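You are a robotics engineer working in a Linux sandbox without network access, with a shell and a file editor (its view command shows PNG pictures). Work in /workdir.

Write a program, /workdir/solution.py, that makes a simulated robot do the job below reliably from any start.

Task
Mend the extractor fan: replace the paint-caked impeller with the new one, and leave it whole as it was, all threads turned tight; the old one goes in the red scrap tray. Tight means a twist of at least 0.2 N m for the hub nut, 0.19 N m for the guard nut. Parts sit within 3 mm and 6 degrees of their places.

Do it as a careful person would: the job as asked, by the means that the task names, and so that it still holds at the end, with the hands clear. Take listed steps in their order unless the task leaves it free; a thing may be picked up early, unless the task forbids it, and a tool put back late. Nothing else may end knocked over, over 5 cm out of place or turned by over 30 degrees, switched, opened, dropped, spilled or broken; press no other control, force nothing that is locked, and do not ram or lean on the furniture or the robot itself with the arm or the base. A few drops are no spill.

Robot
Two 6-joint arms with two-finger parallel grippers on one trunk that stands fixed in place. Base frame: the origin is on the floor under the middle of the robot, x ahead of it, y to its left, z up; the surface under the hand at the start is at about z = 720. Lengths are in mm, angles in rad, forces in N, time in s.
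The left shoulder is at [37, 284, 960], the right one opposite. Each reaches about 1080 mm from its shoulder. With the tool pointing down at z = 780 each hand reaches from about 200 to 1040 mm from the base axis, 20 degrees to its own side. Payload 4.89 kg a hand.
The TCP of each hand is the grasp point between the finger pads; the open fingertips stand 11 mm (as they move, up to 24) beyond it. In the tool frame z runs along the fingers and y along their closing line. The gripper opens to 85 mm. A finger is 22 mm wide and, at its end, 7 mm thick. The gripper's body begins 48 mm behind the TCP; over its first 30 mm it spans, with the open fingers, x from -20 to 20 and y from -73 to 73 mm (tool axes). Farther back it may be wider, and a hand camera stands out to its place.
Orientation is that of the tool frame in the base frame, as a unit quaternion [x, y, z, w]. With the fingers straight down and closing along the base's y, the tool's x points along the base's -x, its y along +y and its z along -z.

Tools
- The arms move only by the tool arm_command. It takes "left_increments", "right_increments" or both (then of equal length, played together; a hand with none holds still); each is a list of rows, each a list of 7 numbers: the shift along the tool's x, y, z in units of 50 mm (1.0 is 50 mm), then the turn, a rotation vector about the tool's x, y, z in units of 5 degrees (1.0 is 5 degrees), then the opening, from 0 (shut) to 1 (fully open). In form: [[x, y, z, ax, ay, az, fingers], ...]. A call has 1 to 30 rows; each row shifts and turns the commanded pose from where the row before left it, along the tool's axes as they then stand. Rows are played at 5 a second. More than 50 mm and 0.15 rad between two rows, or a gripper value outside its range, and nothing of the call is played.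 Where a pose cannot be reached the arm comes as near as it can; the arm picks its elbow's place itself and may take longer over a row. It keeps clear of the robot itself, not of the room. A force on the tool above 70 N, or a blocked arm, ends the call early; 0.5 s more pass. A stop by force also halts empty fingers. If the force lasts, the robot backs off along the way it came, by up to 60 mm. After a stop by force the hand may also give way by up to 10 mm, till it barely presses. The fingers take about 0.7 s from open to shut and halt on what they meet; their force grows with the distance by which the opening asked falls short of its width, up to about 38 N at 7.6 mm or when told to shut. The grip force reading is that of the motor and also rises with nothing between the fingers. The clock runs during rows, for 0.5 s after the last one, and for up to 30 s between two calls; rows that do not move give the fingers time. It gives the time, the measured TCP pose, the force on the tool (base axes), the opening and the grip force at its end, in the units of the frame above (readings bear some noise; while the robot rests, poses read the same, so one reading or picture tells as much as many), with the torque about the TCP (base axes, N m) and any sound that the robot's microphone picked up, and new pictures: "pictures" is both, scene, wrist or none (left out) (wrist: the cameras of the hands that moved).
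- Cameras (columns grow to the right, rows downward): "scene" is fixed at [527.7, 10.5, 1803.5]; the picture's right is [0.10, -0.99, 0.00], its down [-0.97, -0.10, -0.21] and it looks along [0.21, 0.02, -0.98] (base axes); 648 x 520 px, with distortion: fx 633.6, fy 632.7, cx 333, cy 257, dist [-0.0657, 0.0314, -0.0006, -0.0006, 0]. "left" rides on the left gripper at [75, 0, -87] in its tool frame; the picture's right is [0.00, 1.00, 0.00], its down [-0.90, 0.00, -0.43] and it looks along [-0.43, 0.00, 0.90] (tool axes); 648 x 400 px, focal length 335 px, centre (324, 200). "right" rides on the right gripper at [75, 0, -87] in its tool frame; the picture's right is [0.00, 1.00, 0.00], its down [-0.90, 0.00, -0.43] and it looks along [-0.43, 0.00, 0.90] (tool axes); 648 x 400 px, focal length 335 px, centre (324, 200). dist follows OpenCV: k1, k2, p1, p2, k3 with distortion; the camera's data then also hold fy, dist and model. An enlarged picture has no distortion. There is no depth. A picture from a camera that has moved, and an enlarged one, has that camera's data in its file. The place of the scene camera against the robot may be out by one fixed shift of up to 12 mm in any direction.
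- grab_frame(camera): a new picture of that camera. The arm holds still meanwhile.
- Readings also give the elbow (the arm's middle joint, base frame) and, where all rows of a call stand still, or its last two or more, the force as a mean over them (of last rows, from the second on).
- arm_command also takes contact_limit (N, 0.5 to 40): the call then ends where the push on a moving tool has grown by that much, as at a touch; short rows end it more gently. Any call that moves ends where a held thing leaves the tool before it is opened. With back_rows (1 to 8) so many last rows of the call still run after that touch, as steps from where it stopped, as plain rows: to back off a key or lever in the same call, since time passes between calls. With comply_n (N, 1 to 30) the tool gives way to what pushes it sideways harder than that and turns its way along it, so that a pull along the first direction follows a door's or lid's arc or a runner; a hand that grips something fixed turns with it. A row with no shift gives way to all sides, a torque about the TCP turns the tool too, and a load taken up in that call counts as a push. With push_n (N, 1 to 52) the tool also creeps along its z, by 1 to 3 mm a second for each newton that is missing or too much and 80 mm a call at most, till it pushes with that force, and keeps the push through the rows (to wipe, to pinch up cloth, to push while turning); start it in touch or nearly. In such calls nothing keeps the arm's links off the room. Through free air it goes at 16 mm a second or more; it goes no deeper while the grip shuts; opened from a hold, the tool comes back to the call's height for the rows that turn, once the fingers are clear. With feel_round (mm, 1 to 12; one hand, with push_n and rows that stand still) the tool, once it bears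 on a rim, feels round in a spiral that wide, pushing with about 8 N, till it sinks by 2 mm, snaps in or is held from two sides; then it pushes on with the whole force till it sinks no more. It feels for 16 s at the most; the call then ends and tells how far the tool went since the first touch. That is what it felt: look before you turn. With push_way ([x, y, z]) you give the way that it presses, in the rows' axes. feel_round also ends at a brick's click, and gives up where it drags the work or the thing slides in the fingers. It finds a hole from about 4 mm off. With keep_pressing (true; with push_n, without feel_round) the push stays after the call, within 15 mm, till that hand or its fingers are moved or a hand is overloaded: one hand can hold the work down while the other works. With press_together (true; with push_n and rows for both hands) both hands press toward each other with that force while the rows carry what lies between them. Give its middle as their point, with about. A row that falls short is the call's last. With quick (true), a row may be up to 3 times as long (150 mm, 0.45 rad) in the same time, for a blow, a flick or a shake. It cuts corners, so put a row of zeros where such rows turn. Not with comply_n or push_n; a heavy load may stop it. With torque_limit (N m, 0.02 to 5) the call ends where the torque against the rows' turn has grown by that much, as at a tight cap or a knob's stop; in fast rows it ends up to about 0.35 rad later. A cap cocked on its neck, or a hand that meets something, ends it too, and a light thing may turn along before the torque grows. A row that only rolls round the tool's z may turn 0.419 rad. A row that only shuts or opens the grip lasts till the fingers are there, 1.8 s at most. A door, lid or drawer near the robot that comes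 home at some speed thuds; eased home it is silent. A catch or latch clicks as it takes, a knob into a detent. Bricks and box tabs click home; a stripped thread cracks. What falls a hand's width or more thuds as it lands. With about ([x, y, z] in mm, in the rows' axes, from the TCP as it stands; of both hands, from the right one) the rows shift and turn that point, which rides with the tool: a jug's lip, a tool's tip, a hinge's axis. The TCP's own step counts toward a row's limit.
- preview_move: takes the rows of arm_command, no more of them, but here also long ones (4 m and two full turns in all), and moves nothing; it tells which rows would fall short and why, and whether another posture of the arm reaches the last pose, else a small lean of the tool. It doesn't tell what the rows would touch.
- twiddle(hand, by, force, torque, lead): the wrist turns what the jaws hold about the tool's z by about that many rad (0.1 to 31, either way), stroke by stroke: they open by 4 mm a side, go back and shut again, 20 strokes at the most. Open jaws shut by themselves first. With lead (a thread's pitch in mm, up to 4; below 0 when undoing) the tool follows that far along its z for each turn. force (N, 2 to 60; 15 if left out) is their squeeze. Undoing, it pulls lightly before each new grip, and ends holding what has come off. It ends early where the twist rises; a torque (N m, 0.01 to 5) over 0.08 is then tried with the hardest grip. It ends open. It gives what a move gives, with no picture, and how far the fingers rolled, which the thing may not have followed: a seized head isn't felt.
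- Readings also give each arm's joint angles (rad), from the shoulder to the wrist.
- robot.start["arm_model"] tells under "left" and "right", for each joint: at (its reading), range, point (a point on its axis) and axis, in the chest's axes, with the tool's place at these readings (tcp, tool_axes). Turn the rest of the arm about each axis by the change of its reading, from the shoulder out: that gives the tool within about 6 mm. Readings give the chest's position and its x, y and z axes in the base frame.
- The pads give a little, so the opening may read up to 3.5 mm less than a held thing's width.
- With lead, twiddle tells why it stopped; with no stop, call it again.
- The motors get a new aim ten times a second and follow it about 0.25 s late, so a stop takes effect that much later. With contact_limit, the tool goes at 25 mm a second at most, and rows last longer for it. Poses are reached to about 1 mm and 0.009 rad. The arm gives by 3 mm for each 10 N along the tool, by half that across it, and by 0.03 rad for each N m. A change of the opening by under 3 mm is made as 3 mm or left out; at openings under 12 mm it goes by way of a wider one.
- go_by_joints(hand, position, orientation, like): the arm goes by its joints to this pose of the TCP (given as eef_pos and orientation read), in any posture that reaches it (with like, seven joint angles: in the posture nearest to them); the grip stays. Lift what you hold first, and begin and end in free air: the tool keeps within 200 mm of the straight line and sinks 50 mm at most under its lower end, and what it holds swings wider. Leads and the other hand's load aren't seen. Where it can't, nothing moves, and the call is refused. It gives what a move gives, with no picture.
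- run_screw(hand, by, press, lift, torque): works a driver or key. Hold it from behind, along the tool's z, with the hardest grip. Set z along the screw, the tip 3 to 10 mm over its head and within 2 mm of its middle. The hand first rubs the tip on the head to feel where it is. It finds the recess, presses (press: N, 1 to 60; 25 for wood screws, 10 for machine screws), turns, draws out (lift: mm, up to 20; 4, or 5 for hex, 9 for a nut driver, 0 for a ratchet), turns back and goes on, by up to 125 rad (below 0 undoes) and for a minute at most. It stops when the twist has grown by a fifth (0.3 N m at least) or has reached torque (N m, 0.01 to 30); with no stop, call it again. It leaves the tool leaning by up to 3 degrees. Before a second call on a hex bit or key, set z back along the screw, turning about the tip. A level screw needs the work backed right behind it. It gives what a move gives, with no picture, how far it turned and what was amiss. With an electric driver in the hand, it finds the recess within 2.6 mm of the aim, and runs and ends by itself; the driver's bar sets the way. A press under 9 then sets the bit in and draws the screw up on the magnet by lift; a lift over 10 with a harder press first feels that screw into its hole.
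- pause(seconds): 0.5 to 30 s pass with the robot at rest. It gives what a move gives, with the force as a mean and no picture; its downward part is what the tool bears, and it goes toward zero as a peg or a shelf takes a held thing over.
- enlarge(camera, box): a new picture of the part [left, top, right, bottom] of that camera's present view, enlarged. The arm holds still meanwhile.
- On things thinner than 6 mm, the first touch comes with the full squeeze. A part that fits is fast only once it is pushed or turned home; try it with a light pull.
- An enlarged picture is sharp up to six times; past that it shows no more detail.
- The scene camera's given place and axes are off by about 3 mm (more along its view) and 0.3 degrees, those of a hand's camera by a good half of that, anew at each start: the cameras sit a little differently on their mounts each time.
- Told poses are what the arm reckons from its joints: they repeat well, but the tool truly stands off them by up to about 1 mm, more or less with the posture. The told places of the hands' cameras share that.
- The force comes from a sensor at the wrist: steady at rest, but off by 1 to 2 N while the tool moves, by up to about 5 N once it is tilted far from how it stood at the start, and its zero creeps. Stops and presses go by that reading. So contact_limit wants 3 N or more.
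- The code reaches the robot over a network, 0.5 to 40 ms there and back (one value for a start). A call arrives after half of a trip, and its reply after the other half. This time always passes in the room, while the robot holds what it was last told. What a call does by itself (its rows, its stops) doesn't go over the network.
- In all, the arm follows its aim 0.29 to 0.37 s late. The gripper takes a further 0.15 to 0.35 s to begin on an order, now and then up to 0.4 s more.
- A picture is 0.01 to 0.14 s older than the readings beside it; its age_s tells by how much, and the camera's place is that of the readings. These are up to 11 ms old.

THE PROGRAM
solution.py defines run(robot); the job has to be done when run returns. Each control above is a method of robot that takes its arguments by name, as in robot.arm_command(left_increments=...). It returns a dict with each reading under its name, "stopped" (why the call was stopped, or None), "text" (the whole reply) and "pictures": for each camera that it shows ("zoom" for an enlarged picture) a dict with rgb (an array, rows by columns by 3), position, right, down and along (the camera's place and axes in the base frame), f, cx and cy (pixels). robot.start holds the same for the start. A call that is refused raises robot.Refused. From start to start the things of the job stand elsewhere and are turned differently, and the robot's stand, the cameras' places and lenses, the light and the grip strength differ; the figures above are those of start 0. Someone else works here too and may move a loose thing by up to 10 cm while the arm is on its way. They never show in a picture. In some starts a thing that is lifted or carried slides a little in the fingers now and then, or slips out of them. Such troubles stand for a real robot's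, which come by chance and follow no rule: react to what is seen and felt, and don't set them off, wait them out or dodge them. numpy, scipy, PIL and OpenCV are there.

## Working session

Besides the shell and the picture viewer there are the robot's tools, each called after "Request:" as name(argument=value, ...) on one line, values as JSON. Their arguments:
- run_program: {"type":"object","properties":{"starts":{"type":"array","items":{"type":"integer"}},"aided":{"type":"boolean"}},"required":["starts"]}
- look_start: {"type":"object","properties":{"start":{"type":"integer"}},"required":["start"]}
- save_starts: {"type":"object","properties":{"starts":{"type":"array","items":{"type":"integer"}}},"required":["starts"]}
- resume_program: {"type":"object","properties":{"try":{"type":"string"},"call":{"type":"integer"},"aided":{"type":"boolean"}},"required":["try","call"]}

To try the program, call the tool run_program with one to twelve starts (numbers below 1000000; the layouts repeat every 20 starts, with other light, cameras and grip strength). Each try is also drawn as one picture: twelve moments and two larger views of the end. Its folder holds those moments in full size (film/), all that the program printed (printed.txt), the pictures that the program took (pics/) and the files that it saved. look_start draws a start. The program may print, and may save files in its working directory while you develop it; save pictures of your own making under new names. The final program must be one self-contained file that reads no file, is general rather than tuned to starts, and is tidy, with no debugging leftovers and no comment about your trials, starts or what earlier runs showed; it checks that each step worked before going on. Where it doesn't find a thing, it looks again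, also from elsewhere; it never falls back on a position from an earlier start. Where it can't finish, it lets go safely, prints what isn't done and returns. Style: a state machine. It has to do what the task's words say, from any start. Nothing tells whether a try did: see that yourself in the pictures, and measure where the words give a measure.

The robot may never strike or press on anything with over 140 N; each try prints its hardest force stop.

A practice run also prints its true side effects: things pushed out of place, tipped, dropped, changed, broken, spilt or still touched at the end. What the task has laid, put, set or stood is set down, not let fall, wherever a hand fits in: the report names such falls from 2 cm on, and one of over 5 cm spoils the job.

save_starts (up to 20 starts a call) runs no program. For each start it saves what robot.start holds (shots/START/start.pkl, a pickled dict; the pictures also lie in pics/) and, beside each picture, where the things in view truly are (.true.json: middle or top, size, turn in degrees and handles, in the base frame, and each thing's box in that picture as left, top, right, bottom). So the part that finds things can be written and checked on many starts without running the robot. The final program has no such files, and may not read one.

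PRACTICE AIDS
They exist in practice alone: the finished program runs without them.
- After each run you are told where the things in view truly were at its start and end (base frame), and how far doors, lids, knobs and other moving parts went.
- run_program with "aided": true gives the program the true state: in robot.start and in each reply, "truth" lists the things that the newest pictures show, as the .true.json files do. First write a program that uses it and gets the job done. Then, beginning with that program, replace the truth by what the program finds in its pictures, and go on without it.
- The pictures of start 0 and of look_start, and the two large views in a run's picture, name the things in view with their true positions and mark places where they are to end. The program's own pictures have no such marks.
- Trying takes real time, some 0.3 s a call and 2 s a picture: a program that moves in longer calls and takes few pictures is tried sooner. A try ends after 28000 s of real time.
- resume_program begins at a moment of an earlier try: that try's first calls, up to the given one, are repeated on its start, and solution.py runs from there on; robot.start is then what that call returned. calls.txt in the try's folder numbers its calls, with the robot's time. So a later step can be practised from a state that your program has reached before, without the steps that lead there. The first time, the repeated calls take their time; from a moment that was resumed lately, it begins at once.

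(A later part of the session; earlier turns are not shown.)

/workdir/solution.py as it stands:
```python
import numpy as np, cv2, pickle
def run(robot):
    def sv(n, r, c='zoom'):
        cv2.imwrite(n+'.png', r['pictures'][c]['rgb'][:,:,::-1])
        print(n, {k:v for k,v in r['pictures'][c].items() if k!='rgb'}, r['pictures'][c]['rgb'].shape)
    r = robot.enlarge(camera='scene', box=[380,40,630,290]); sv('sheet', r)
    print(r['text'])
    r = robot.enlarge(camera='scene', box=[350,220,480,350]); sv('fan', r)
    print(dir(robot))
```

Request:
run_program(starts=[4], aided=true)

```text
start 4: the program ran to its end; ended at 0 s after 2 calls; force stops 0; side effects: none; picture: runs/002_start4/film.png
truly, at the start (base frame, mm): new impeller middle [632.0, 289.0, 740.0], turned -125.0 degrees; fan guard middle [775.0, -145.0, 811.0], turned -90.0 degrees; hub nut middle [775.0, -145.0, 788.0], turned -90.0 degrees; guard nut middle [775.0, -59.0, 813.0], turned -90.0 degrees; guard nut middle [775.0, -231.0, 813.0], turned -90.0 degrees; paint-caked impeller middle [775.0, -148.0, 768.0], turned -90.0 degrees; fan scrap top [853.0, 201.0, 732.0], turned -90.0 degrees; fan housing middle [775.0, -145.0, 770.0], turned -90.0 degrees; extractor fan board middle [775.0, -145.0, 724.0], turned -90.0 degrees
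truly, at the end (base frame, mm): new impeller middle [632.0, 289.0, 740.0], turned -125.0 degrees; fan guard middle [775.0, -145.0, 811.0], turned -90.0 degrees; hub nut middle [775.0, -145.0, 788.0], turned -90.0 degrees; guard nut middle [775.0, -59.0, 813.0], turned -90.0 degrees; guard nut middle [775.0, -231.0, 813.0], turned -90.0 degrees; paint-caked impeller middle [775.0, -148.0, 768.0], turned -90.0 degrees; fan scrap top [853.0, 201.0, 732.0], turned -90.0 degrees; fan housing middle [775.0, -145.0, 770.0], turned -90.0 degrees; extractor fan board middle [775.0, -145.0, 724.0], turned -90.0 degrees
sheet {'position': array([ 417.1, -116.5, 1807.4]), 'right': array([ 0.3677, -0.9299,  0.    ]), 'down': array([-0.8705, -0.3442, -0.3518]), 'along': array([ 0.3272,  0.1294, -0.9361]), 'f': 1062.7, 'cx': -32.4, 'cy': 451.1, 'age_s': 0.037} (520, 648, 3)
2.02 times; it has an f, cx and cy of its own
fan {'position': array([ 417.1, -116.5, 1807.4]), 'right': array([ 0.3677, -0.9299,  0.    ]), 'down': array([-0.8705, -0.3442, -0.3518]), 'along': array([ 0.3272,  0.1294, -0.9361]), 'f': 2081.1, 'cx': -3.4, 'cy': 147.5, 'age_s': 0.03} (520, 648, 3)
['Refused', '__class__', '__delattr__', '__dict__', '__dir__', '__doc__', '__eq__', '__firstlineno__', '__format__', '__ge__', '__getattr__', '__getattribute__', '__getstate__', '__gt__', '__hash__', '__init__', '__init_subclass__', '__le__', '__lt__', '__module__', '__ne__', '__new__', '__reduce__', '__reduce_ex__', '__repr__', '__setattr__', '__sizeof__', '__static_attributes__', '__str__', '__subclasshook__', '__weakref__', '_answer', '_n', 'start']
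```

```bash
cd /workdir; ls -R runs | head -40; cat runs/002_start4/calls.txt
```

```text
runs:
002_start4

runs/002_start4:
calls.txt
fan.png
film
film.png
pics
printed.txt
sheet.png
solution.py

runs/002_start4/film:
00_0s.png
01_0s.png
02_0s.png
03_0s.png
04_0s.png
05_0s.png
06_0s.png
07_0s.png
08_0s.png
09_0s.png
10_0s.png
11_0s.png

runs/002_start4/pics:
000_left.json
000_left.png
000_right.json
000_right.png
000_scene.json
000_scene.png
001_zoom.json
001_zoom.png
002_zoom.json
002_zoom.png
1 0.0 s enlarge
2 0.1 s enlarge
```

View /workdir/runs/002_start4/sheet.png

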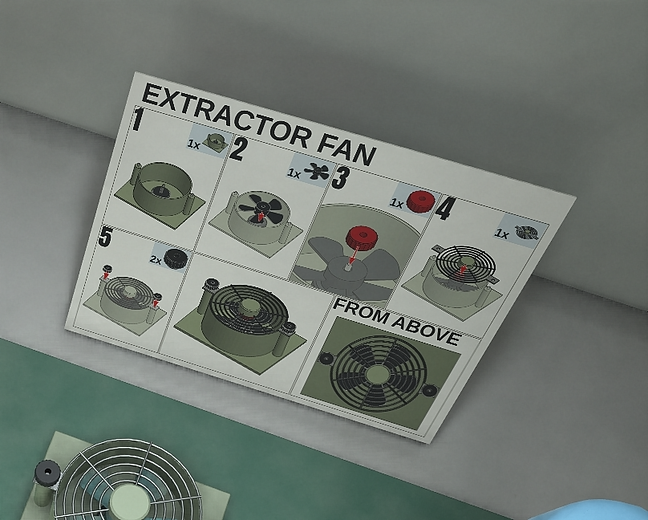

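View /workdir/runs/002_start4/film.png

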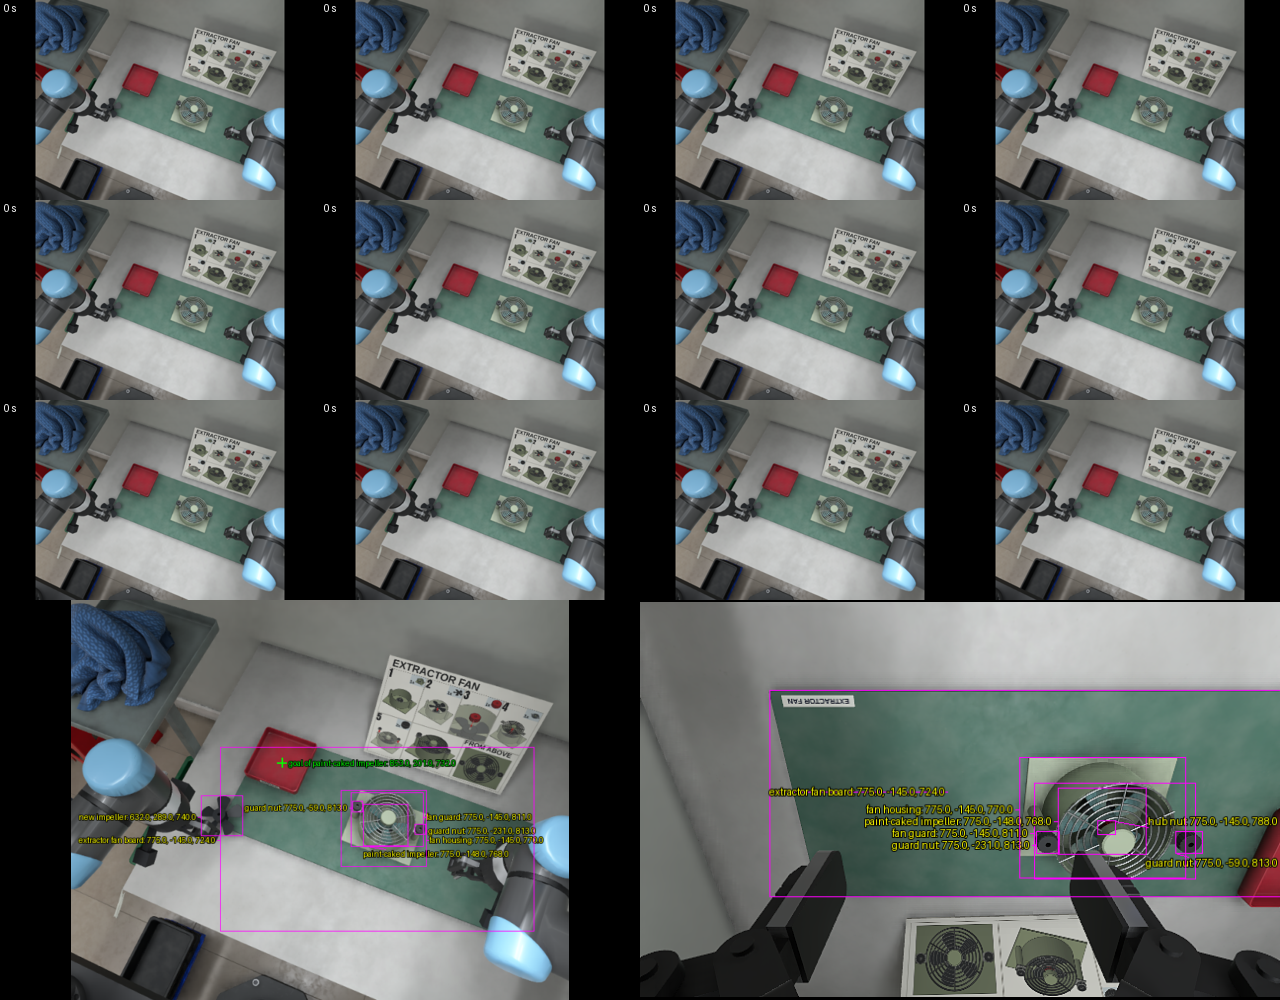

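```bash
cd /workdir; cat > devlib.py <<'EOF'
import numpy as np, cv2, pickle
from scipy.spatial.transform import Rotation as Rot
DOWN = np.diag([-1.,1,-1])
def Rz(a): return Rot.from_euler('z',a).as_matrix()
def Ry(a): return Rot.from_euler('y',a).as_matrix()
def Rx(a): return Rot.from_euler('x',a).as_matrix()
def down(yaw=0): return Rz(yaw)@DOWN
def show(tag, r, hand):
    print(tag, 't=%.1f'%r['clock'], 'p',r[hand+'_eef_pos'],'rv',np.round(np.degrees(Rot.from_matrix(Rot.from_quat(r[hand+'_orientation']).as_matrix()@DOWN.T).as_rotvec()),2),'F',r[hand+'_contact_force'],'T',r[hand+'_wrist_torque'],'gap',r[hand+'_finger_gap'],'gf',r[hand+'_grasp_force'],'j6',r[hand+'_joint angles'][-1],'stop',r['stopped'])
def extra(r):
    return [l for l in r['text'].split('\n') if not l.startswith(('left_','right_','chest','clock'))]
class Hand:
    def __init__(s, robot, name):
        s.robot=robot; s.name=name; s.r=robot.start; s.open=min(1,s.r[name+'_finger_gap']/85)
    @property
    def p(s): return np.array(s.r[s.name+'_eef_pos'])
    @property
    def R(s): return Rot.from_quat(s.r[s.name+'_orientation']).as_matrix()
    def cmd(s, rows, tag='', **k):
        k.setdefault('pictures','none')
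        s.r=s.robot.arm_command(**{s.name+'_increments':rows}, **k); s.open=rows[-1][6]
        show(tag,s.r,s.name); e=extra(s.r)
        if e: print('    ',e)
        return s.r
    def rows(s,p,R=None,step=40,ang=0.14,open=None):
        R0=s.R; R=R0 if R is None else R
        o=s.open if open is None else open
        d=np.array(p,float)-s.p; rv=Rot.from_matrix(R0.T@R).as_rotvec()
        n=max(1,int(np.ceil(max(np.linalg.norm(d)/step,np.linalg.norm(rv)/ang))))
        rows=[]
        for i in range(n):
            Ri=R0@Rot.from_rotvec(rv*i/n).as_matrix()
            rows.append([*map(float,Ri.T@d/n/50),*map(float,np.degrees(rv/n)/5),float(o)])
        return rows
    def go(s,p,R=None,step=40,open=None,tag='go',**k):
        rows=s.rows(p,R,step,open=open)
        for i in range(0,len(rows),30):
            r=s.cmd(rows[i:i+30],tag,**k)
            if r['stopped']: break
        return r
    def grip(s,o,tag='grip'): return s.cmd([[0,0,0,0,0,0,float(o)]],tag)
    def call(s,fn,**k):
        s.r=getattr(s.robot,fn)(**k); show(fn,s.r,s.name); print('    ',extra(s.r)); return s.r
def save(n,r,c):
    p=r['pictures'][c]; cv2.imwrite(n+'.png',p['rgb'][:,:,::-1]); pickle.dump(p,open(n+'.pkl','wb')); return p
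def proj(p,X):
    d=np.asarray(X,float)-p['position']
    return np.stack([d@p['right']/(d@p['along'])*p['f']+p['cx'], d@p['down']/(d@p['along'])*p['f']+p['cy']],-1)
def snap(h,n):
    r=h.robot.grab_frame(camera=h.name); return save(n,r,h.name)
def zoom(h,n,X,half):
    R=h.R; cam=dict(position=h.p+R@[75,0,-87],right=R@[0,1,0],down=R@[-.9026,0,-.4305],along=R@[-.4305,0,.9026],f=335.2,cx=324,cy=200)
    u,v=proj(cam,X); dist=(np.array(X)-cam['position'])@cam['along']; w=half/dist*335.2
    box=[int(max(0,u-w*1.62)),int(max(0,v-w)),int(min(648,u+w*1.62)),int(min(400,v+w))]
    r=h.robot.enlarge(camera=h.name,box=box); print(n,box,r['text']); return save(n,r,'zoom')
def truth(robot,name):
    return [o for o in robot.start['truth'] if o['name']==name]
EOF
cat > mk.sh <<'EOF'
#!/bin/bash
cat devlib.py $1 > solution.py
EOF
chmod +x mk.sh
cat > e1.py <<'EOF'
def look(h,X,R,dist):
    al=R@np.array([-.4305,0,.9026]); c=np.array(X)-al*dist
    return h.go(c-R@[75,0,-87],R)
def run(robot):
    print(robot.start['truth'])
    C=np.array([775.,-145,0]); z=np.array([0,0,1.])
    h=Hand(robot,'right'); l=Hand(robot,'left')
    look(h,C+810*z,down(),260); snap(h,'a1'); zoom(h,'a2',C+810*z,70); zoom(h,'a3',C+[0,86,813],25)
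    look(h,C+810*z,Ry(np.radians(-35))@down(),260); snap(h,'b1'); zoom(h,'b2',C+800*z,70); zoom(h,'b3',C+[0,86,813],25);zoom(h,'b4',C+[0,0,813],25)
    h.go(C+[-20,0,960],Ry(np.radians(-25))@down()); snap(h,'c1')
    robot_box=[[200,100,448,250]]
    look(h,C+810*z,Ry(np.radians(25))@down(),230); snap(h,'d1'); zoom(h,'d2',C+810*z,70); zoom(h,'d3',C+[0,86,813],25)
    N=np.array([632,289,740.])
    look(l,N,down(),220); snap(l,'n1'); zoom(l,'n2',N,70); zoom(l,'n3',N,25)
    look(l,N,Ry(np.radians(-35))@down(),260); zoom(l,'n4',N,50)
    look(l,N,Ry(np.radians(25))@down(),220); zoom(l,'n5',N,70); zoom(l,'n6',N+[0,0,12],20)
EOF
./mk.sh e1.py
```

```text
(no output)
```

Request:
run_program(starts=[4], aided=true)

```text
start 4: the program ran to its end; ended at 17 s after 24 calls; force stops 0; side effects: pressed on shirt stand with the arm or base; picture: runs/003_start4/film.png
truly, at the start (base frame, mm): new impeller middle [632.0, 289.0, 740.0], turned -125.0 degrees; fan guard middle [775.0, -145.0, 811.0], turned -90.0 degrees; hub nut middle [775.0, -145.0, 788.0], turned -90.0 degrees; guard nut middle [775.0, -59.0, 813.0], turned -90.0 degrees; guard nut middle [775.0, -231.0, 813.0], turned -90.0 degrees; paint-caked impeller middle [775.0, -148.0, 768.0], turned -90.0 degrees; fan scrap top [853.0, 201.0, 732.0], turned -90.0 degrees; fan housing middle [775.0, -145.0, 770.0], turned -90.0 degrees; extractor fan board middle [775.0, -145.0, 724.0], turned -90.0 degrees
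truly, at the end (base frame, mm): new impeller middle [632.0, 289.0, 740.0], turned -125.0 degrees; fan guard middle [775.0, -145.0, 811.0], turned -90.0 degrees; guard nut middle [775.0, -59.0, 813.0], turned -90.0 degrees; guard nut middle [775.0, -231.0, 813.0], turned -90.0 degrees; paint-caked impeller middle [775.0, -148.0, 768.0], turned -90.0 degrees; fan scrap top [853.0, 201.0, 732.0], turned -90.0 degrees; fan housing middle [775.0, -145.0, 770.0], turned -90.0 degrees; extractor fan board middle [775.0, -145.0, 724.0], turned -90.0 degrees; red scrap tray middle [853.0, 201.0, 743.0], turned -90.0 degrees; leaflet middle [1082.0, -218.0, 853.0], turned -88.0 degrees
out the tool's z of: [2.793, -3.142]"]
a2 [178, 111, 469, 291] 2.22 times; it has an f, cx and cy of its own
a3 [383, 170, 488, 235] 6.15 times; it has an f, cx and cy of its own
go t=4.0 p [660.5, -145.3, 909.3] rv [  0.   -35.02   0.12] F [0.0, 0.5, -0.2] T [-0.04, 0.01, -0.04] gap 85.2 gf 0.0 j6 0.232 stop None
     ["right joints allow a turn about the tool's z of: [2.793, -3.142]"]
b2 [180, 100, 468, 277] 2.25 times; it has an f, cx and cy of its own
b3 [383, 171, 488, 236] 6.15 times; it has an f, cx and cy of its own
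b4 [271, 171, 376, 236] 6.15 times; it has an f, cx and cy of its own
go t=5.5 p [754.6, -145.5, 960.3] rv [  0.   -25.07   0.12] F [-0.5, 0.6, -1.2] T [-0.09, -0.14, -0.04] gap 85.2 gf 0.1 j6 0.206 stop None
     ["right joints allow a turn about the tool's z of: [2.793, -3.142]"]
go t=7.7 p [802.8, -144.9, 930.0] rv [ 0.23 23.54  0.  ] F [-0.2, 0.1, 0.6] T [-0.02, -0.1, 0.01] gap 85.2 gf 0.1 j6 0.15 stop None
     ["right joints allow a turn about the tool's z of: [2.793, -3.142]"]
d2 [157, 95, 488, 299] 1.96 times; it has an f, cx and cy of its own
d3 [390, 160, 509, 234] 5.40 times; it has an f, cx and cy of its own
go t=9.9 p [611.8, 288.9, 851.3] rv [0.   0.11 0.  ] F [0.0, 0.3, 0.4] T [-0.08, -0.02, 0.02] gap 85.2 gf 0.0 j6 -0.007 stop None
     ["left joints allow a turn about the tool's z of: [2.967, -2.967]"]
n2 [151, 94, 496, 307] 1.88 times; it has an f, cx and cy of its own
n3 [262, 163, 385, 239] 5.26 times; it has an f, cx and cy of its own
go t=11.8 p [517.2, 289.1, 840.3] rv [  0.12 -35.06  -0.12] F [0.3, 0.4, 0.2] T [0.01, 0.06, 0.03] gap 85.2 gf 0.0 j6 -0.009 stop None
     ["left joints allow a turn about the tool's z of: [2.967, -2.967]"]
n4 [219, 134, 428, 263] 3.10 times; it has an f, cx and cy of its own
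go t=16.5 p [584.4, 288.4, 839.2] rv [-0.23 14.59  0.  ] F [-0.3, -0.1, -0.5] T [0.01, -0.01, -0.04] gap 85.2 gf 0.0 j6 -0.009 stop stopped in row 8 (left hand): the arm was blocked (forearm on something outside); the commanded pose is now the measured one
     ["left joints allow a turn about the tool's z of: [2.967, -2.967]", 'the left forearm leant on something, up to 546 N', 'hardest press of base, trunk or arm so far: 529 N', 'stops so far: 1', 'stopped in row 8 (left hand): the arm was blocked (forearm on something outside); the commanded pose is now the measured one']
n5 [150, 181, 500, 397] 1.85 times; it has an f, cx and cy of its own
n6 [272, 266, 378, 331] 6.11 times; it has an f, cx and cy of its own
```

View /workdir/runs/003_start4/film.png

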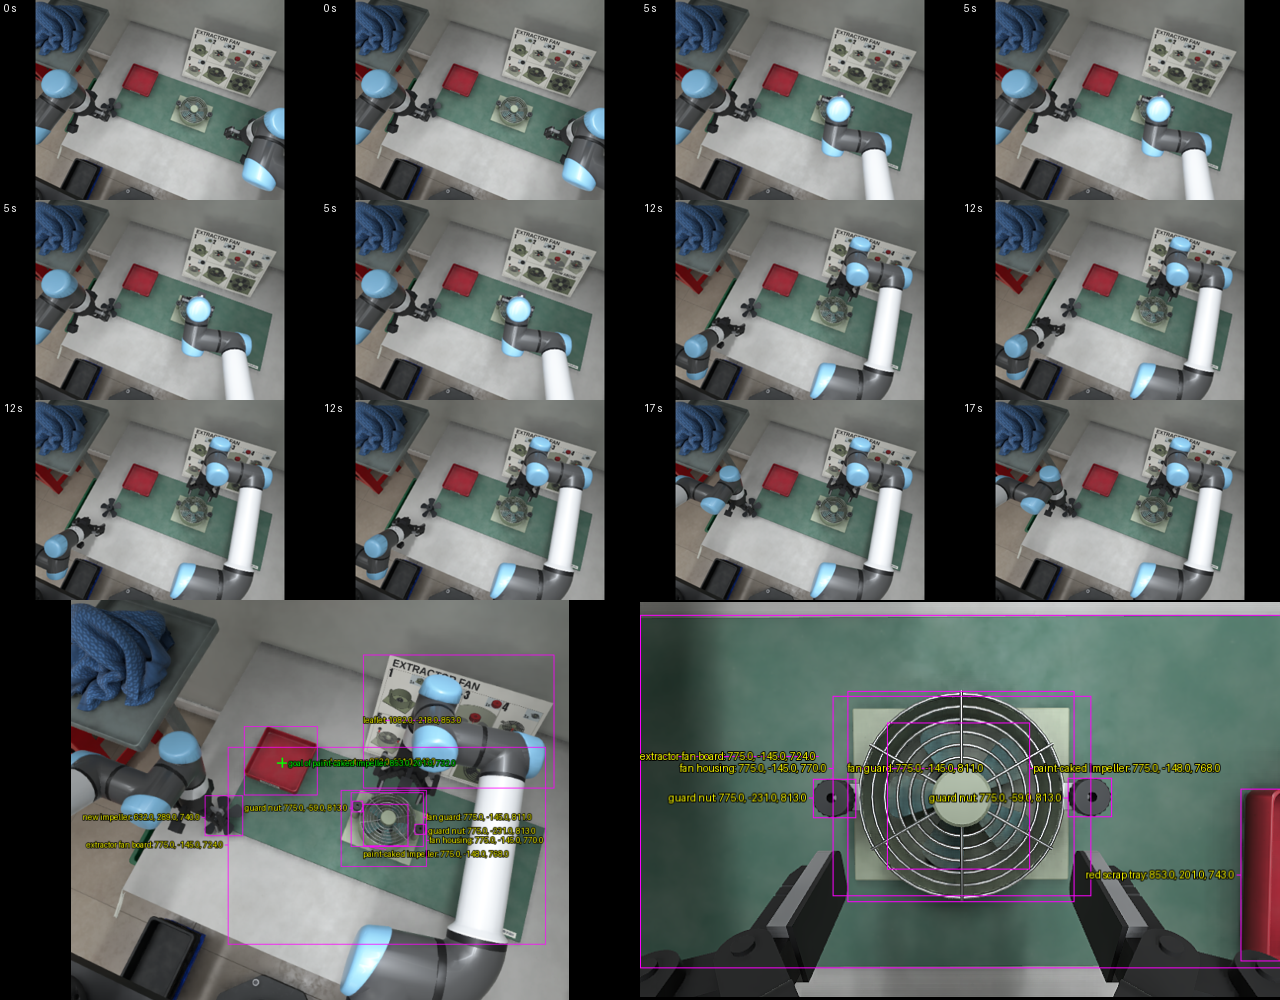

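```bash
cd /workdir; cat > mont.py <<'EOF'
import sys,cv2,numpy as np
out=sys.argv[1]; cols=int(sys.argv[2]); fs=sys.argv[3:]
ims=[cv2.imread(f) for f in fs]
H=max(i.shape[0] for i in ims); W=max(i.shape[1] for i in ims)
res=[]
for f,i in zip(fs,ims):
    c=np.zeros((H,W,3),np.uint8); c[:i.shape[0],:i.shape[1]]=i; cv2.putText(c,f.split('/')[-1][:-4],(5,20),0,.6,(0,255,255),2); res.append(c)
while len(res)%cols: res.append(np.zeros_like(res[0]))
cv2.imwrite(out,np.vstack([np.hstack(res[i:i+cols]) for i in range(0,len(res),cols)]))
EOF
cd runs/003_start4; python3 ../../mont.py ../../my/a.png 3 a1.png a2.png a3.png b2.png b3.png b4.png c1.png d2.png d3.png; python3 ../../mont.py ../../my/b.png 3 n1.png n2.png n3.png n4.png n5.png n6.png; head -c 2500 printed.txt
```

```text
[{'name': 'new impeller', 'centre': [632.0, 289.0, 740.0], 'size': [118.0, 121.0, 24.0], 'yaw': -125.0, 'tilt': 10, 'foot_top_z': [713.0, 766.0]}, {'name': 'fan guard', 'centre': [775.0, -145.0, 811.0], 'size': [196.0, 148.0, 18.0], 'yaw': -90.0, 'tilt': 0, 'foot_top_z': [802.0, 820.0]}, {'name': 'hub nut', 'centre': [775.0, -145.0, 788.0], 'size': [28.0, 28.0, 16.0], 'yaw': -90.0, 'tilt': 0, 'foot_top_z': [780.0, 796.0]}, {'name': 'guard nut', 'centre': [775.0, -59.0, 813.0], 'size': [26.0, 26.0, 16.0], 'yaw': -90.0, 'tilt': 0, 'foot_top_z': [805.0, 821.0]}, {'name': 'guard nut', 'centre': [775.0, -231.0, 813.0], 'size': [26.0, 26.0, 16.0], 'yaw': -90.0, 'tilt': 0, 'foot_top_z': [805.0, 821.0]}, {'name': 'paint-caked impeller', 'centre': [775.0, -148.0, 768.0], 'size': [118.0, 121.0, 24.0], 'yaw': -90.0, 'tilt': 0, 'foot_top_z': [756.0, 780.0]}, {'name': 'fan scrap', 'top': [853.0, 201.0, 732.0], 'size': [159.0, 159.0], 'yaw': -90.0}, {'name': 'fan housing', 'centre': [775.0, -145.0, 770.0], 'size': [200.0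, 160.0, 83.0], 'yaw': -90.0, 'tilt': 0, 'foot_top_z': [728.0, 811.0]}, {'name': 'extractor fan board', 'centre': [775.0, -145.0, 724.0], 'size': [860.0, 330.0, 8.0], 'yaw': -90.0, 'tilt': 0, 'foot_top_z': [720.0, 728.0]}]
go t=2.1 p [737.2, -144.7, 958.2] rv [-0.11  0.11  0.  ] F [-0.4, 0.2, 0.0] T [-0.02, -0.08, -0.01] gap 85.2 gf 0.0 j6 0.202 stop None
     ["right joints allow a turn about the tool's z of: [2.793, -3.142]"]
a2 [178, 111, 469, 291] 2.22 times; it has an f, cx and cy of its own
a3 [383, 170, 488, 235] 6.15 times; it has an f, cx and cy of its own
go t=4.0 p [660.5, -145.3, 909.3] rv [  0.   -35.02   0.12] F [0.0, 0.5, -0.2] T [-0.04, 0.01, -0.04] gap 85.2 gf 0.0 j6 0.232 stop None
     ["right joints allow a turn about the tool's z of: [2.793, -3.142]"]
b2 [180, 100, 468, 277] 2.25 times; it has an f, cx and cy of its own
b3 [383, 171, 488, 236] 6.15 times; it has an f, cx and cy of its own
b4 [271, 171, 376, 236] 6.15 times; it has an f, cx and cy of its own
go t=5.5 p [754.6, -145.5, 960.3] rv [  0.   -25.07   0.12] F [-0.5, 0.6, -1.2] T [-0.09, -0.14, -0.04] gap 85.2 gf 0.1 j6 0.206 stop None
     ["right joints allow a turn about the tool's z of: [2.793, -3.142]"]
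go t=7.7 p [802.8, -144.9, 930.0] rv [ 0.23 23.54  0.  ] F [-0.2, 0.1, 0.6] T [-0.02, -0.1, 0.01] gap 85.2 gf 0.1 j6 0.15 stop None
     ["right joints allow a turn about the tool's z of: [2.793, -3.142]"]
d2 [157, 95, 488, 299] 1.96 times; it has an f, cx and cy of its o
```

View /workdir/my/a.png

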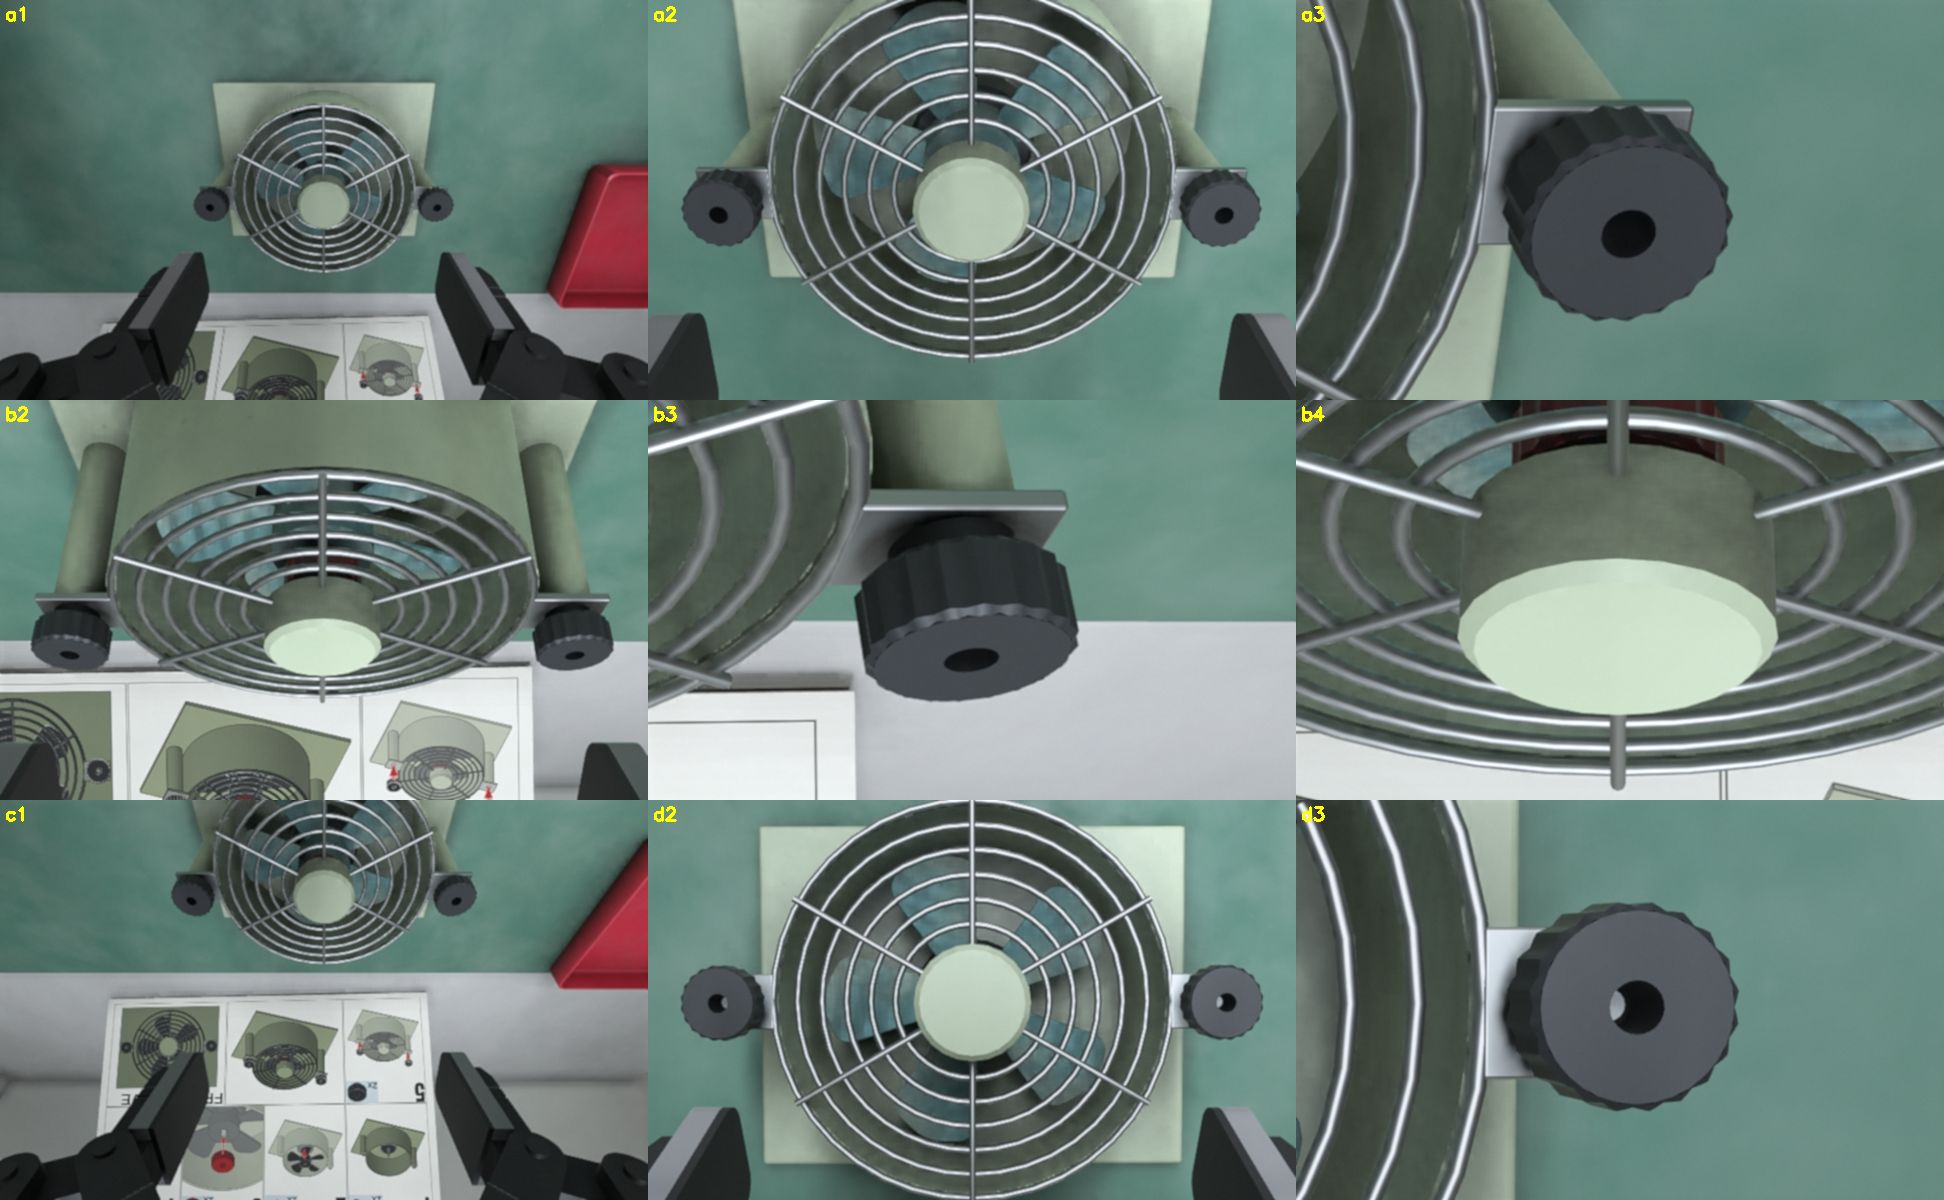

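View /workdir/my/b.png

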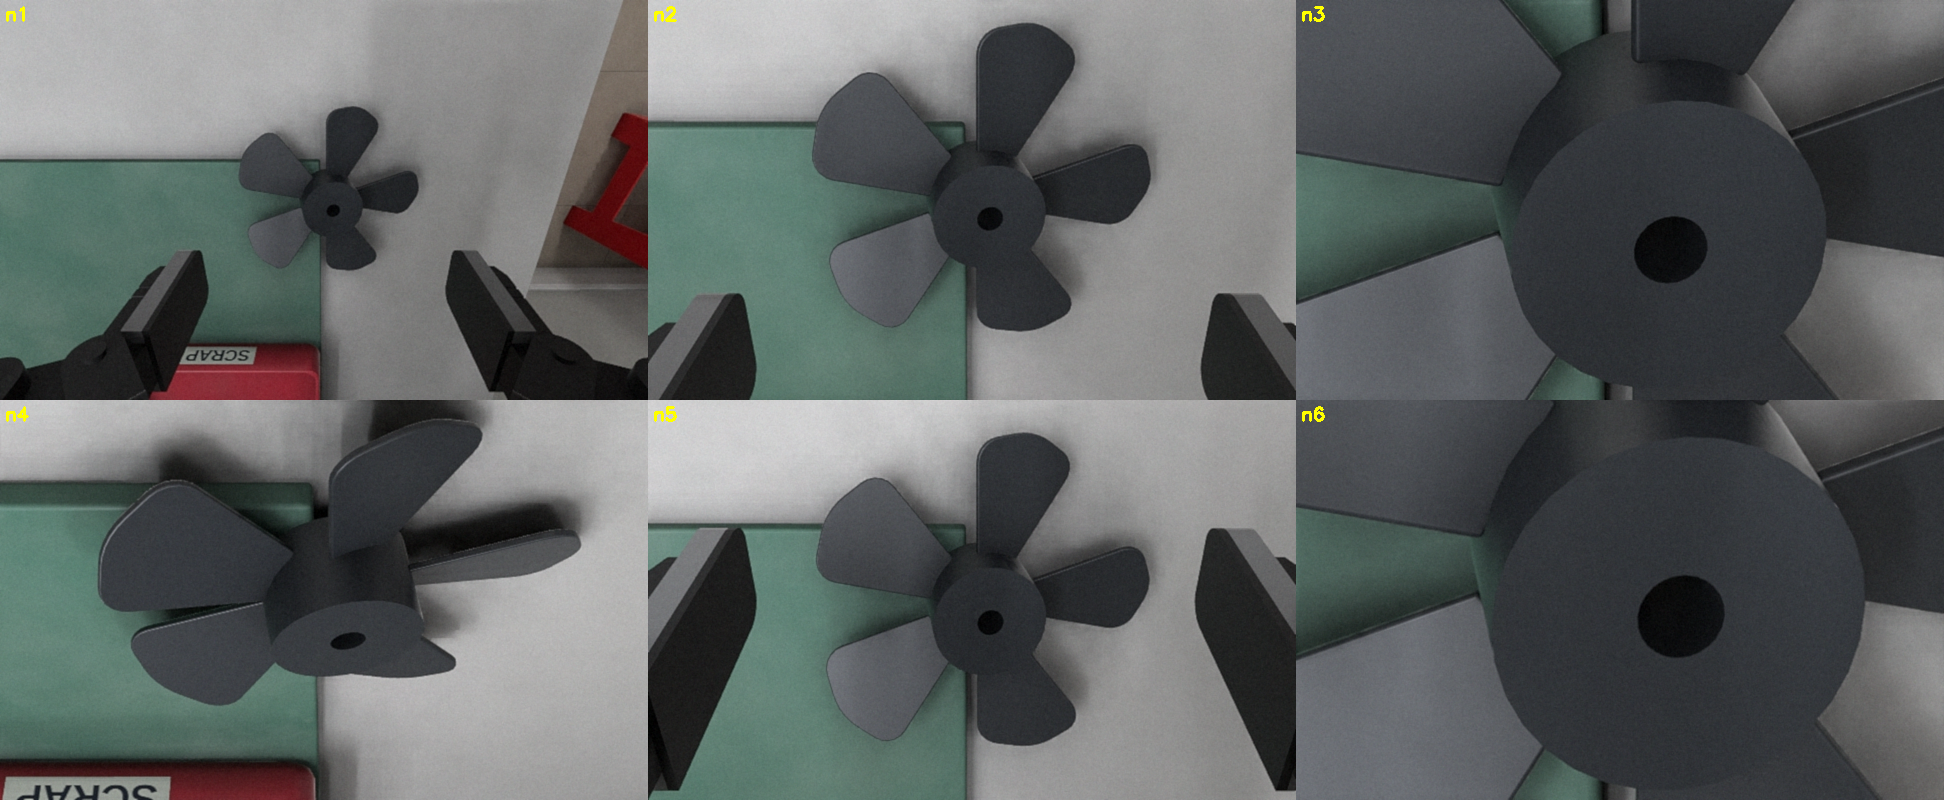

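```bash
cd /workdir; python3 -c "
import pickle,cv2
for i in [4,5,10,12,13,15]:
    s=pickle.load(open(f'shots/{i}/start.pkl','rb')); im=s['pictures']['scene']['rgb'][:,:,::-1].copy()
    for x in range(0,648,50): cv2.line(im,(x,0),(x,8),(0,255,255),1); cv2.putText(im,str(x),(x,32),0,.3,(0,255,255),1)
    for y in range(0,520,50): cv2.line(im,(0,y),(8,y),(0,255,255),1); cv2.putText(im,str(y),(10,y),0,.3,(0,255,255),1)
    cv2.imwrite(f'my/s{i}.png',im)
"; python3 mont.py my/a.png 3 my/s4.png my/s5.png my/s10.png my/s12.png my/s13.png my/s15.png
```

```text
(no output)
```

View /workdir/my/a.png

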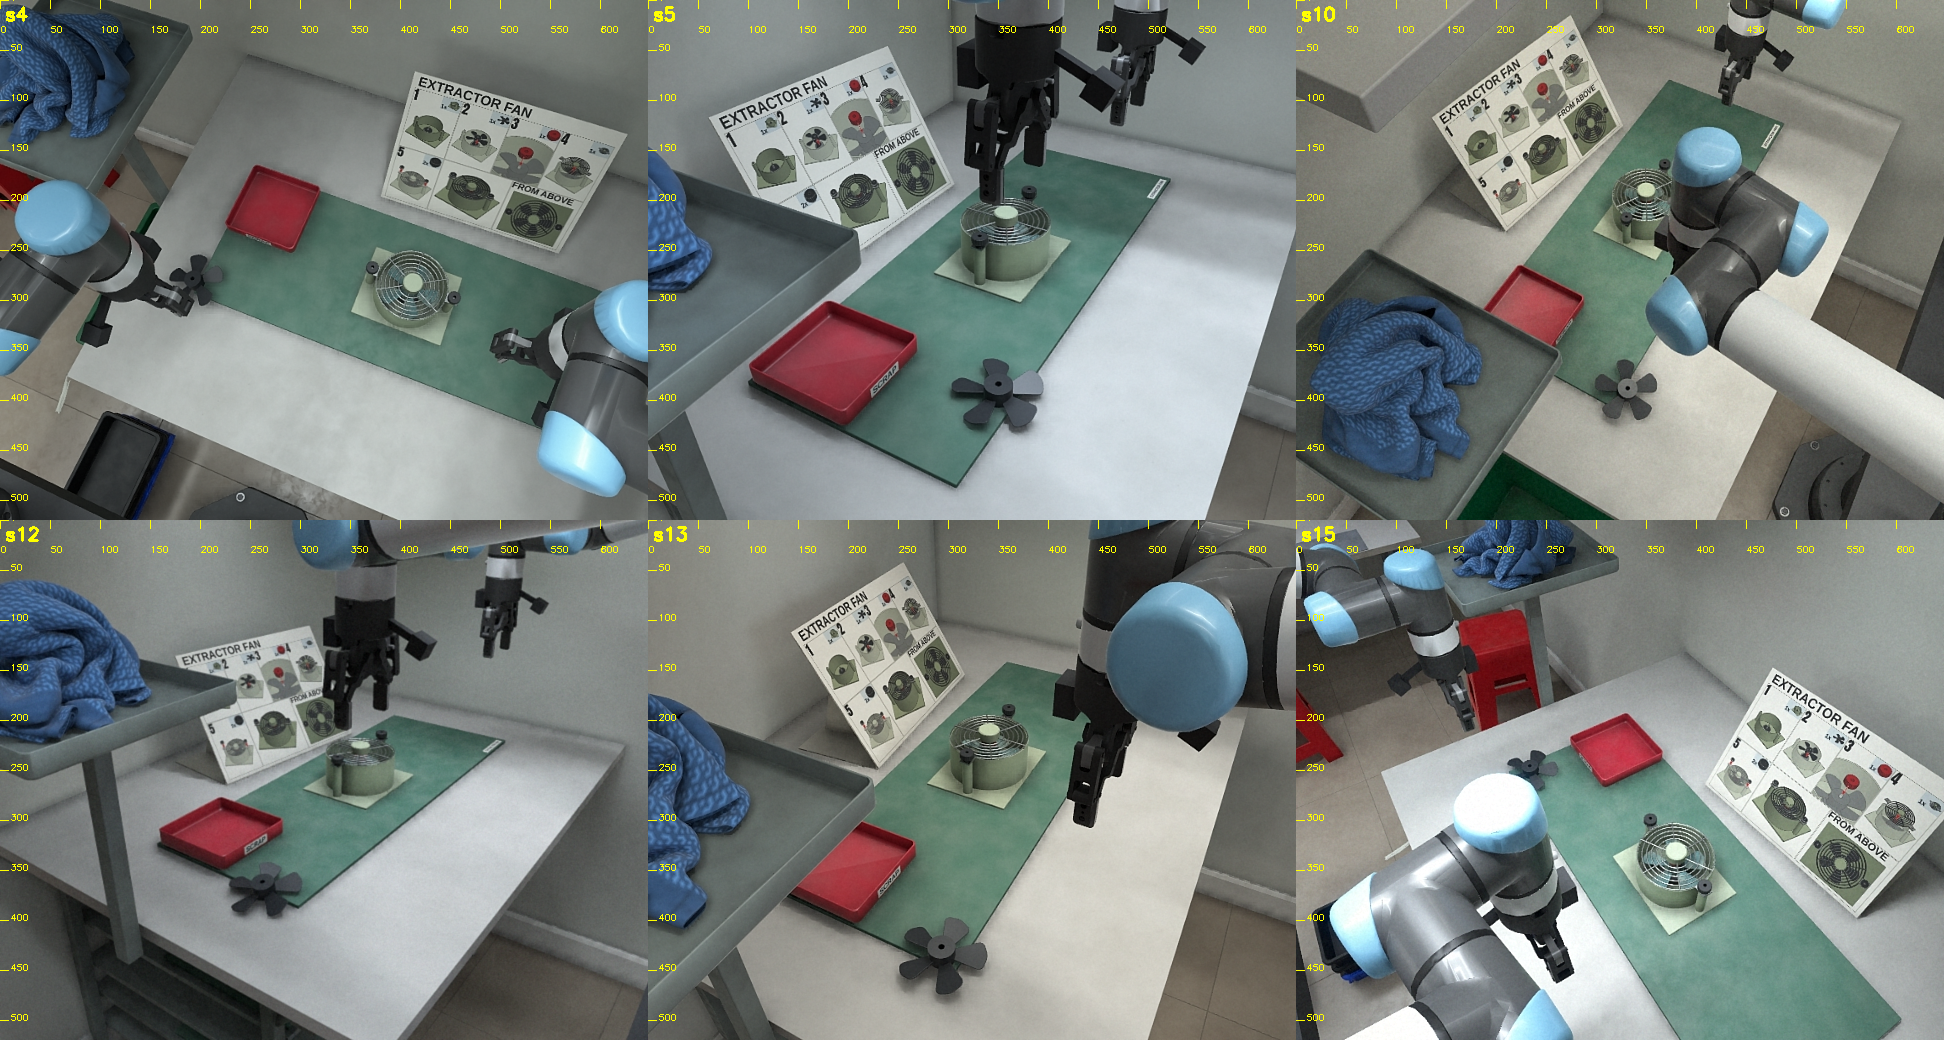

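```bash
cd /workdir; cat > tri.py <<'EOF'
import pickle,cv2,numpy as np
FAN={0:(825,-95),1:(825,-45),2:(825,-95),3:(825,-45),4:(775,-145),5:(775,-145),6:(775,-145),7:(875,-145),8:(825,-95),9:(775,-95),10:(775,-145),11:(775,-95),12:(825,-195),13:(825,-145),14:(825,-95),15:(825,-95),16:(825,-145),17:(825,-195),18:(775,-145),19:(775,-145)}
def ray(i,u,v):
    p=pickle.load(open(f'shots/{i}/start.pkl','rb'))['pictures']['scene']
    K=np.array([[p['f'],0,p['cx']],[0,p['fy'],p['cy']],[0,0,1]])
    x,y=cv2.undistortPoints(np.array([[[u,v]]],float),K,p['dist'])[0,0]
    d=p['right']*x+p['down']*y+p['along']; return p['position']-[*FAN[i],0], d/np.linalg.norm(d)
def tri(obs):
    A=0;b=0;rs=[ray(*o) for o in obs]
    for o,d in rs:
        M=np.eye(3)-np.outer(d,d);A=A+M;b=b+M@o
    X=np.linalg.solve(A,b); return X.round(), [round(float(np.linalg.norm(np.cross(X-o,d))),1) for o,d in rs]
def onz(i,u,v,z):
    o,d=ray(i,u,v); return (o+d*(z-o[2])/d[2]).round()
if __name__=='__main__':
    print('near',tri([(5,210,232),(10,262,352),(12,234,160),(13,225,255)]))
    print('far',tri([(4,190,28),(10,75,252),(15,322,45)]))
    print('table corners',onz(4,247,55,720),onz(4,68,377,720),onz(10,604,125,720),onz(12,624,226,720))
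    print('leaflet',tri([(4,415,72),(5,62,118),(13,144,112)]),tri([(4,627,133),(5,240,47),(13,256,43)]),onz(4,382,197,720),onz(4,557,252,720))
    print('cabinet',tri([(10,80,130),(10,80,130),(4,0,0)]))
EOF
python3 tri.py
```

```text
near (array([-141.,  507., 1108.]), [8.2, 5.6, 14.7, 1.6])
far (array([ 189.,  507., 1109.]), [3.2, 1.4, 2.5])
table corners [465. 596. 720.] [-427.  591.  720.] [-424. -609.  720.] [-419. -585.  720.]
leaflet (array([360., 150., 983.]), [16.2, 62.9, 49.6]) (array([ 377., -279.,  980.]), [7.5, 32.1, 27.7]) [202. 128. 720.] [ 218. -285.  720.]
cabinet (array([ -22.,  523., 1450.]), [36.5, 36.5, 73.0])
```

```bash
cd /workdir; cat >> devlib.py <<'EOF'
def look(h,X,R,dist):
    al=R@np.array([-.4305,0,.9026]); c=np.array(X)-al*dist
    return h.go(c-R@[75,0,-87],R)
def tr(r,*names):
    for o in r.get('truth') or []:
        if not names or any(n in o['name'] for n in names): print('      T',o['name'],o.get('centre'),o.get('yaw'),o.get('tilt'),o.get('foot_top_z'))
Z=np.array([0,0,1.])
EOF
sed -i "s/return \[l for l in r\['text'\].split('\\\\n') if not l.startswith(('left_','right_','chest','clock'))\]/return [l for l in r['text'].split('\\\\n') if not l.startswith(('left_','right_','chest','clock','right joints allow','left joints allow'))]/" devlib.py; grep -n "joints allow" devlib.py
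cat > e2.py <<'EOF'
def run(robot):
    C=np.array([775.,-145,0])
    h=Hand(robot,'right')
    look(h,C+[300,-120,880],Ry(np.radians(-40))@down(),380); snap(h,'s0'); zoom(h,'s1',C+[325,-120,905],60); zoom(h,'s2',C+[325,-20,905],60); zoom(h,'s3',C+[325,80,905],60)
    N=C+[0,86,0]
    h.go(N+880*Z,down(),open=0.5); 
    h.go(N+835*Z,down(),step=15,contact_limit=5); snap(h,'a1')
    r=h.call('twiddle',hand='right',by=-31,force=30,torque=1.0,lead=-1.0); print(r.keys())
    r=robot.grab_frame(camera='right'); save('a2',r,'right'); tr(r,'nut')
    print(r['text'])
EOF
./mk.sh e2.py
```

```text
11:    return [l for l in r['text'].split('\n') if not l.startswith(('left_','right_','chest','clock','right joints allow','left joints allow'))]
```

Request:
run_program(starts=[4], aided=true)

```text
start 4: the program ran to its end; ended at 79 s after 10 calls; force stops 0; side effects: none; picture: runs/004_start4/film.png
truly, at the start (base frame, mm): new impeller middle [632.0, 289.0, 740.0], turned -125.0 degrees; fan guard middle [775.0, -145.0, 811.0], turned -90.0 degrees; hub nut middle [775.0, -145.0, 788.0], turned -90.0 degrees; guard nut middle [775.0, -59.0, 813.0], turned -90.0 degrees; guard nut middle [775.0, -231.0, 813.0], turned -90.0 degrees; paint-caked impeller middle [775.0, -148.0, 768.0], turned -90.0 degrees; fan scrap top [853.0, 201.0, 732.0], turned -90.0 degrees; fan housing middle [775.0, -145.0, 770.0], turned -90.0 degrees; extractor fan board middle [775.0, -145.0, 724.0], turned -90.0 degrees
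truly, at the end (base frame, mm): new impeller middle [632.0, 289.0, 740.0], turned -125.0 degrees; fan guard middle [775.0, -145.0, 811.0], turned -90.0 degrees; hub nut middle [775.0, -145.0, 788.0], turned -90.0 degrees; guard nut middle [775.0, -59.0, 815.0], turned 79.0 degrees; guard nut middle [775.0, -231.0, 813.0], turned -90.0 degrees; paint-caked impeller middle [775.0, -148.0, 768.0], turned -90.0 degrees; fan scrap top [853.0, 201.0, 732.0], turned -90.0 degrees; fan housing middle [775.0, -145.0, 770.0], turned -90.0 degrees; extractor fan board middle [775.0, -145.0, 724.0], turned -90.0 degrees; red scrap tray middle [853.0, 201.0, 743.0], turned -90.0 degrees; leaflet middle [1082.0, -218.0, 853.0], turned -88.0 degrees
go t=1.9 p [841.9, -265.3, 1019.7] rv [ -0.12 -39.88  -0.23] F [-1.0, 0.3, -0.2] T [-0.05, -0.12, -0.03] gap 85.2 gf 0.0 j6 0.028 stop None
s1 [242, 177, 408, 279] 3.90 times; it has an f, cx and cy of its own
s2 [327, 177, 493, 279] 3.90 times; it has an f, cx and cy of its own
s3 [413, 177, 579, 279] 3.90 times; it has an f, cx and cy of its own
go t=4.2 p [775.0, -59.0, 879.1] rv [-0.34 -0.11  0.34] F [0.1, 0.3, 0.0] T [-0.01, -0.01, 0.01] gap 42.0 gf 0.0 j6 0.293 stop None
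go t=6.7 p [774.8, -58.9, 835.1] rv [0.34 0.11 0.  ] F [0.2, 0.2, 0.3] T [-0.03, 0.02, 0.01] gap 42.0 gf 0.1 j6 0.298 stop None
twiddle t=78.9 p [774.8, -59.0, 837.1] rv [  0.17   0.68 169.33] F [-0.1, 0.2, -0.4] T [-0.01, -0.03, 0.0] gap 38.7 gf 0.2 j6 -2.655 stop None
     ['fingers rolled: -15.533', 'strokes: 6']
dict_keys(['stopped', 'text', 'clock', 'left_eef_pos', 'left_orientation', 'left_contact_force', 'left_mean force', 'left_wrist_torque', 'left_finger_gap', 'left_grasp_force', 'left_joint angles', 'left_elbow', 'right_eef_pos', 'right_orientation', 'right_contact_force', 'right_mean force', 'right_wrist_torque', 'right_finger_gap', 'right_grasp_force', 'right_joint angles', 'right_elbow', 'chest position', 'chest axes', 'fingers rolled', 'strokes', 'truth', 'pictures'])
      T hub nut [775.0, -145.0, 788.0] -90.0 0 [780.0, 796.0]
      T guard nut [775.0, -59.0, 815.0] 79.0 0 [807.0, 823.0]
      T guard nut [775.0, -231.0, 813.0] -90.0 0 [805.0, 821.0]
taken
```

```bash
cd /workdir/runs/004_start4; python3 ../../mont.py ../../my/a.png 3 s0.png s1.png s2.png s3.png a1.png a2.png
```

```text
(no output)
```

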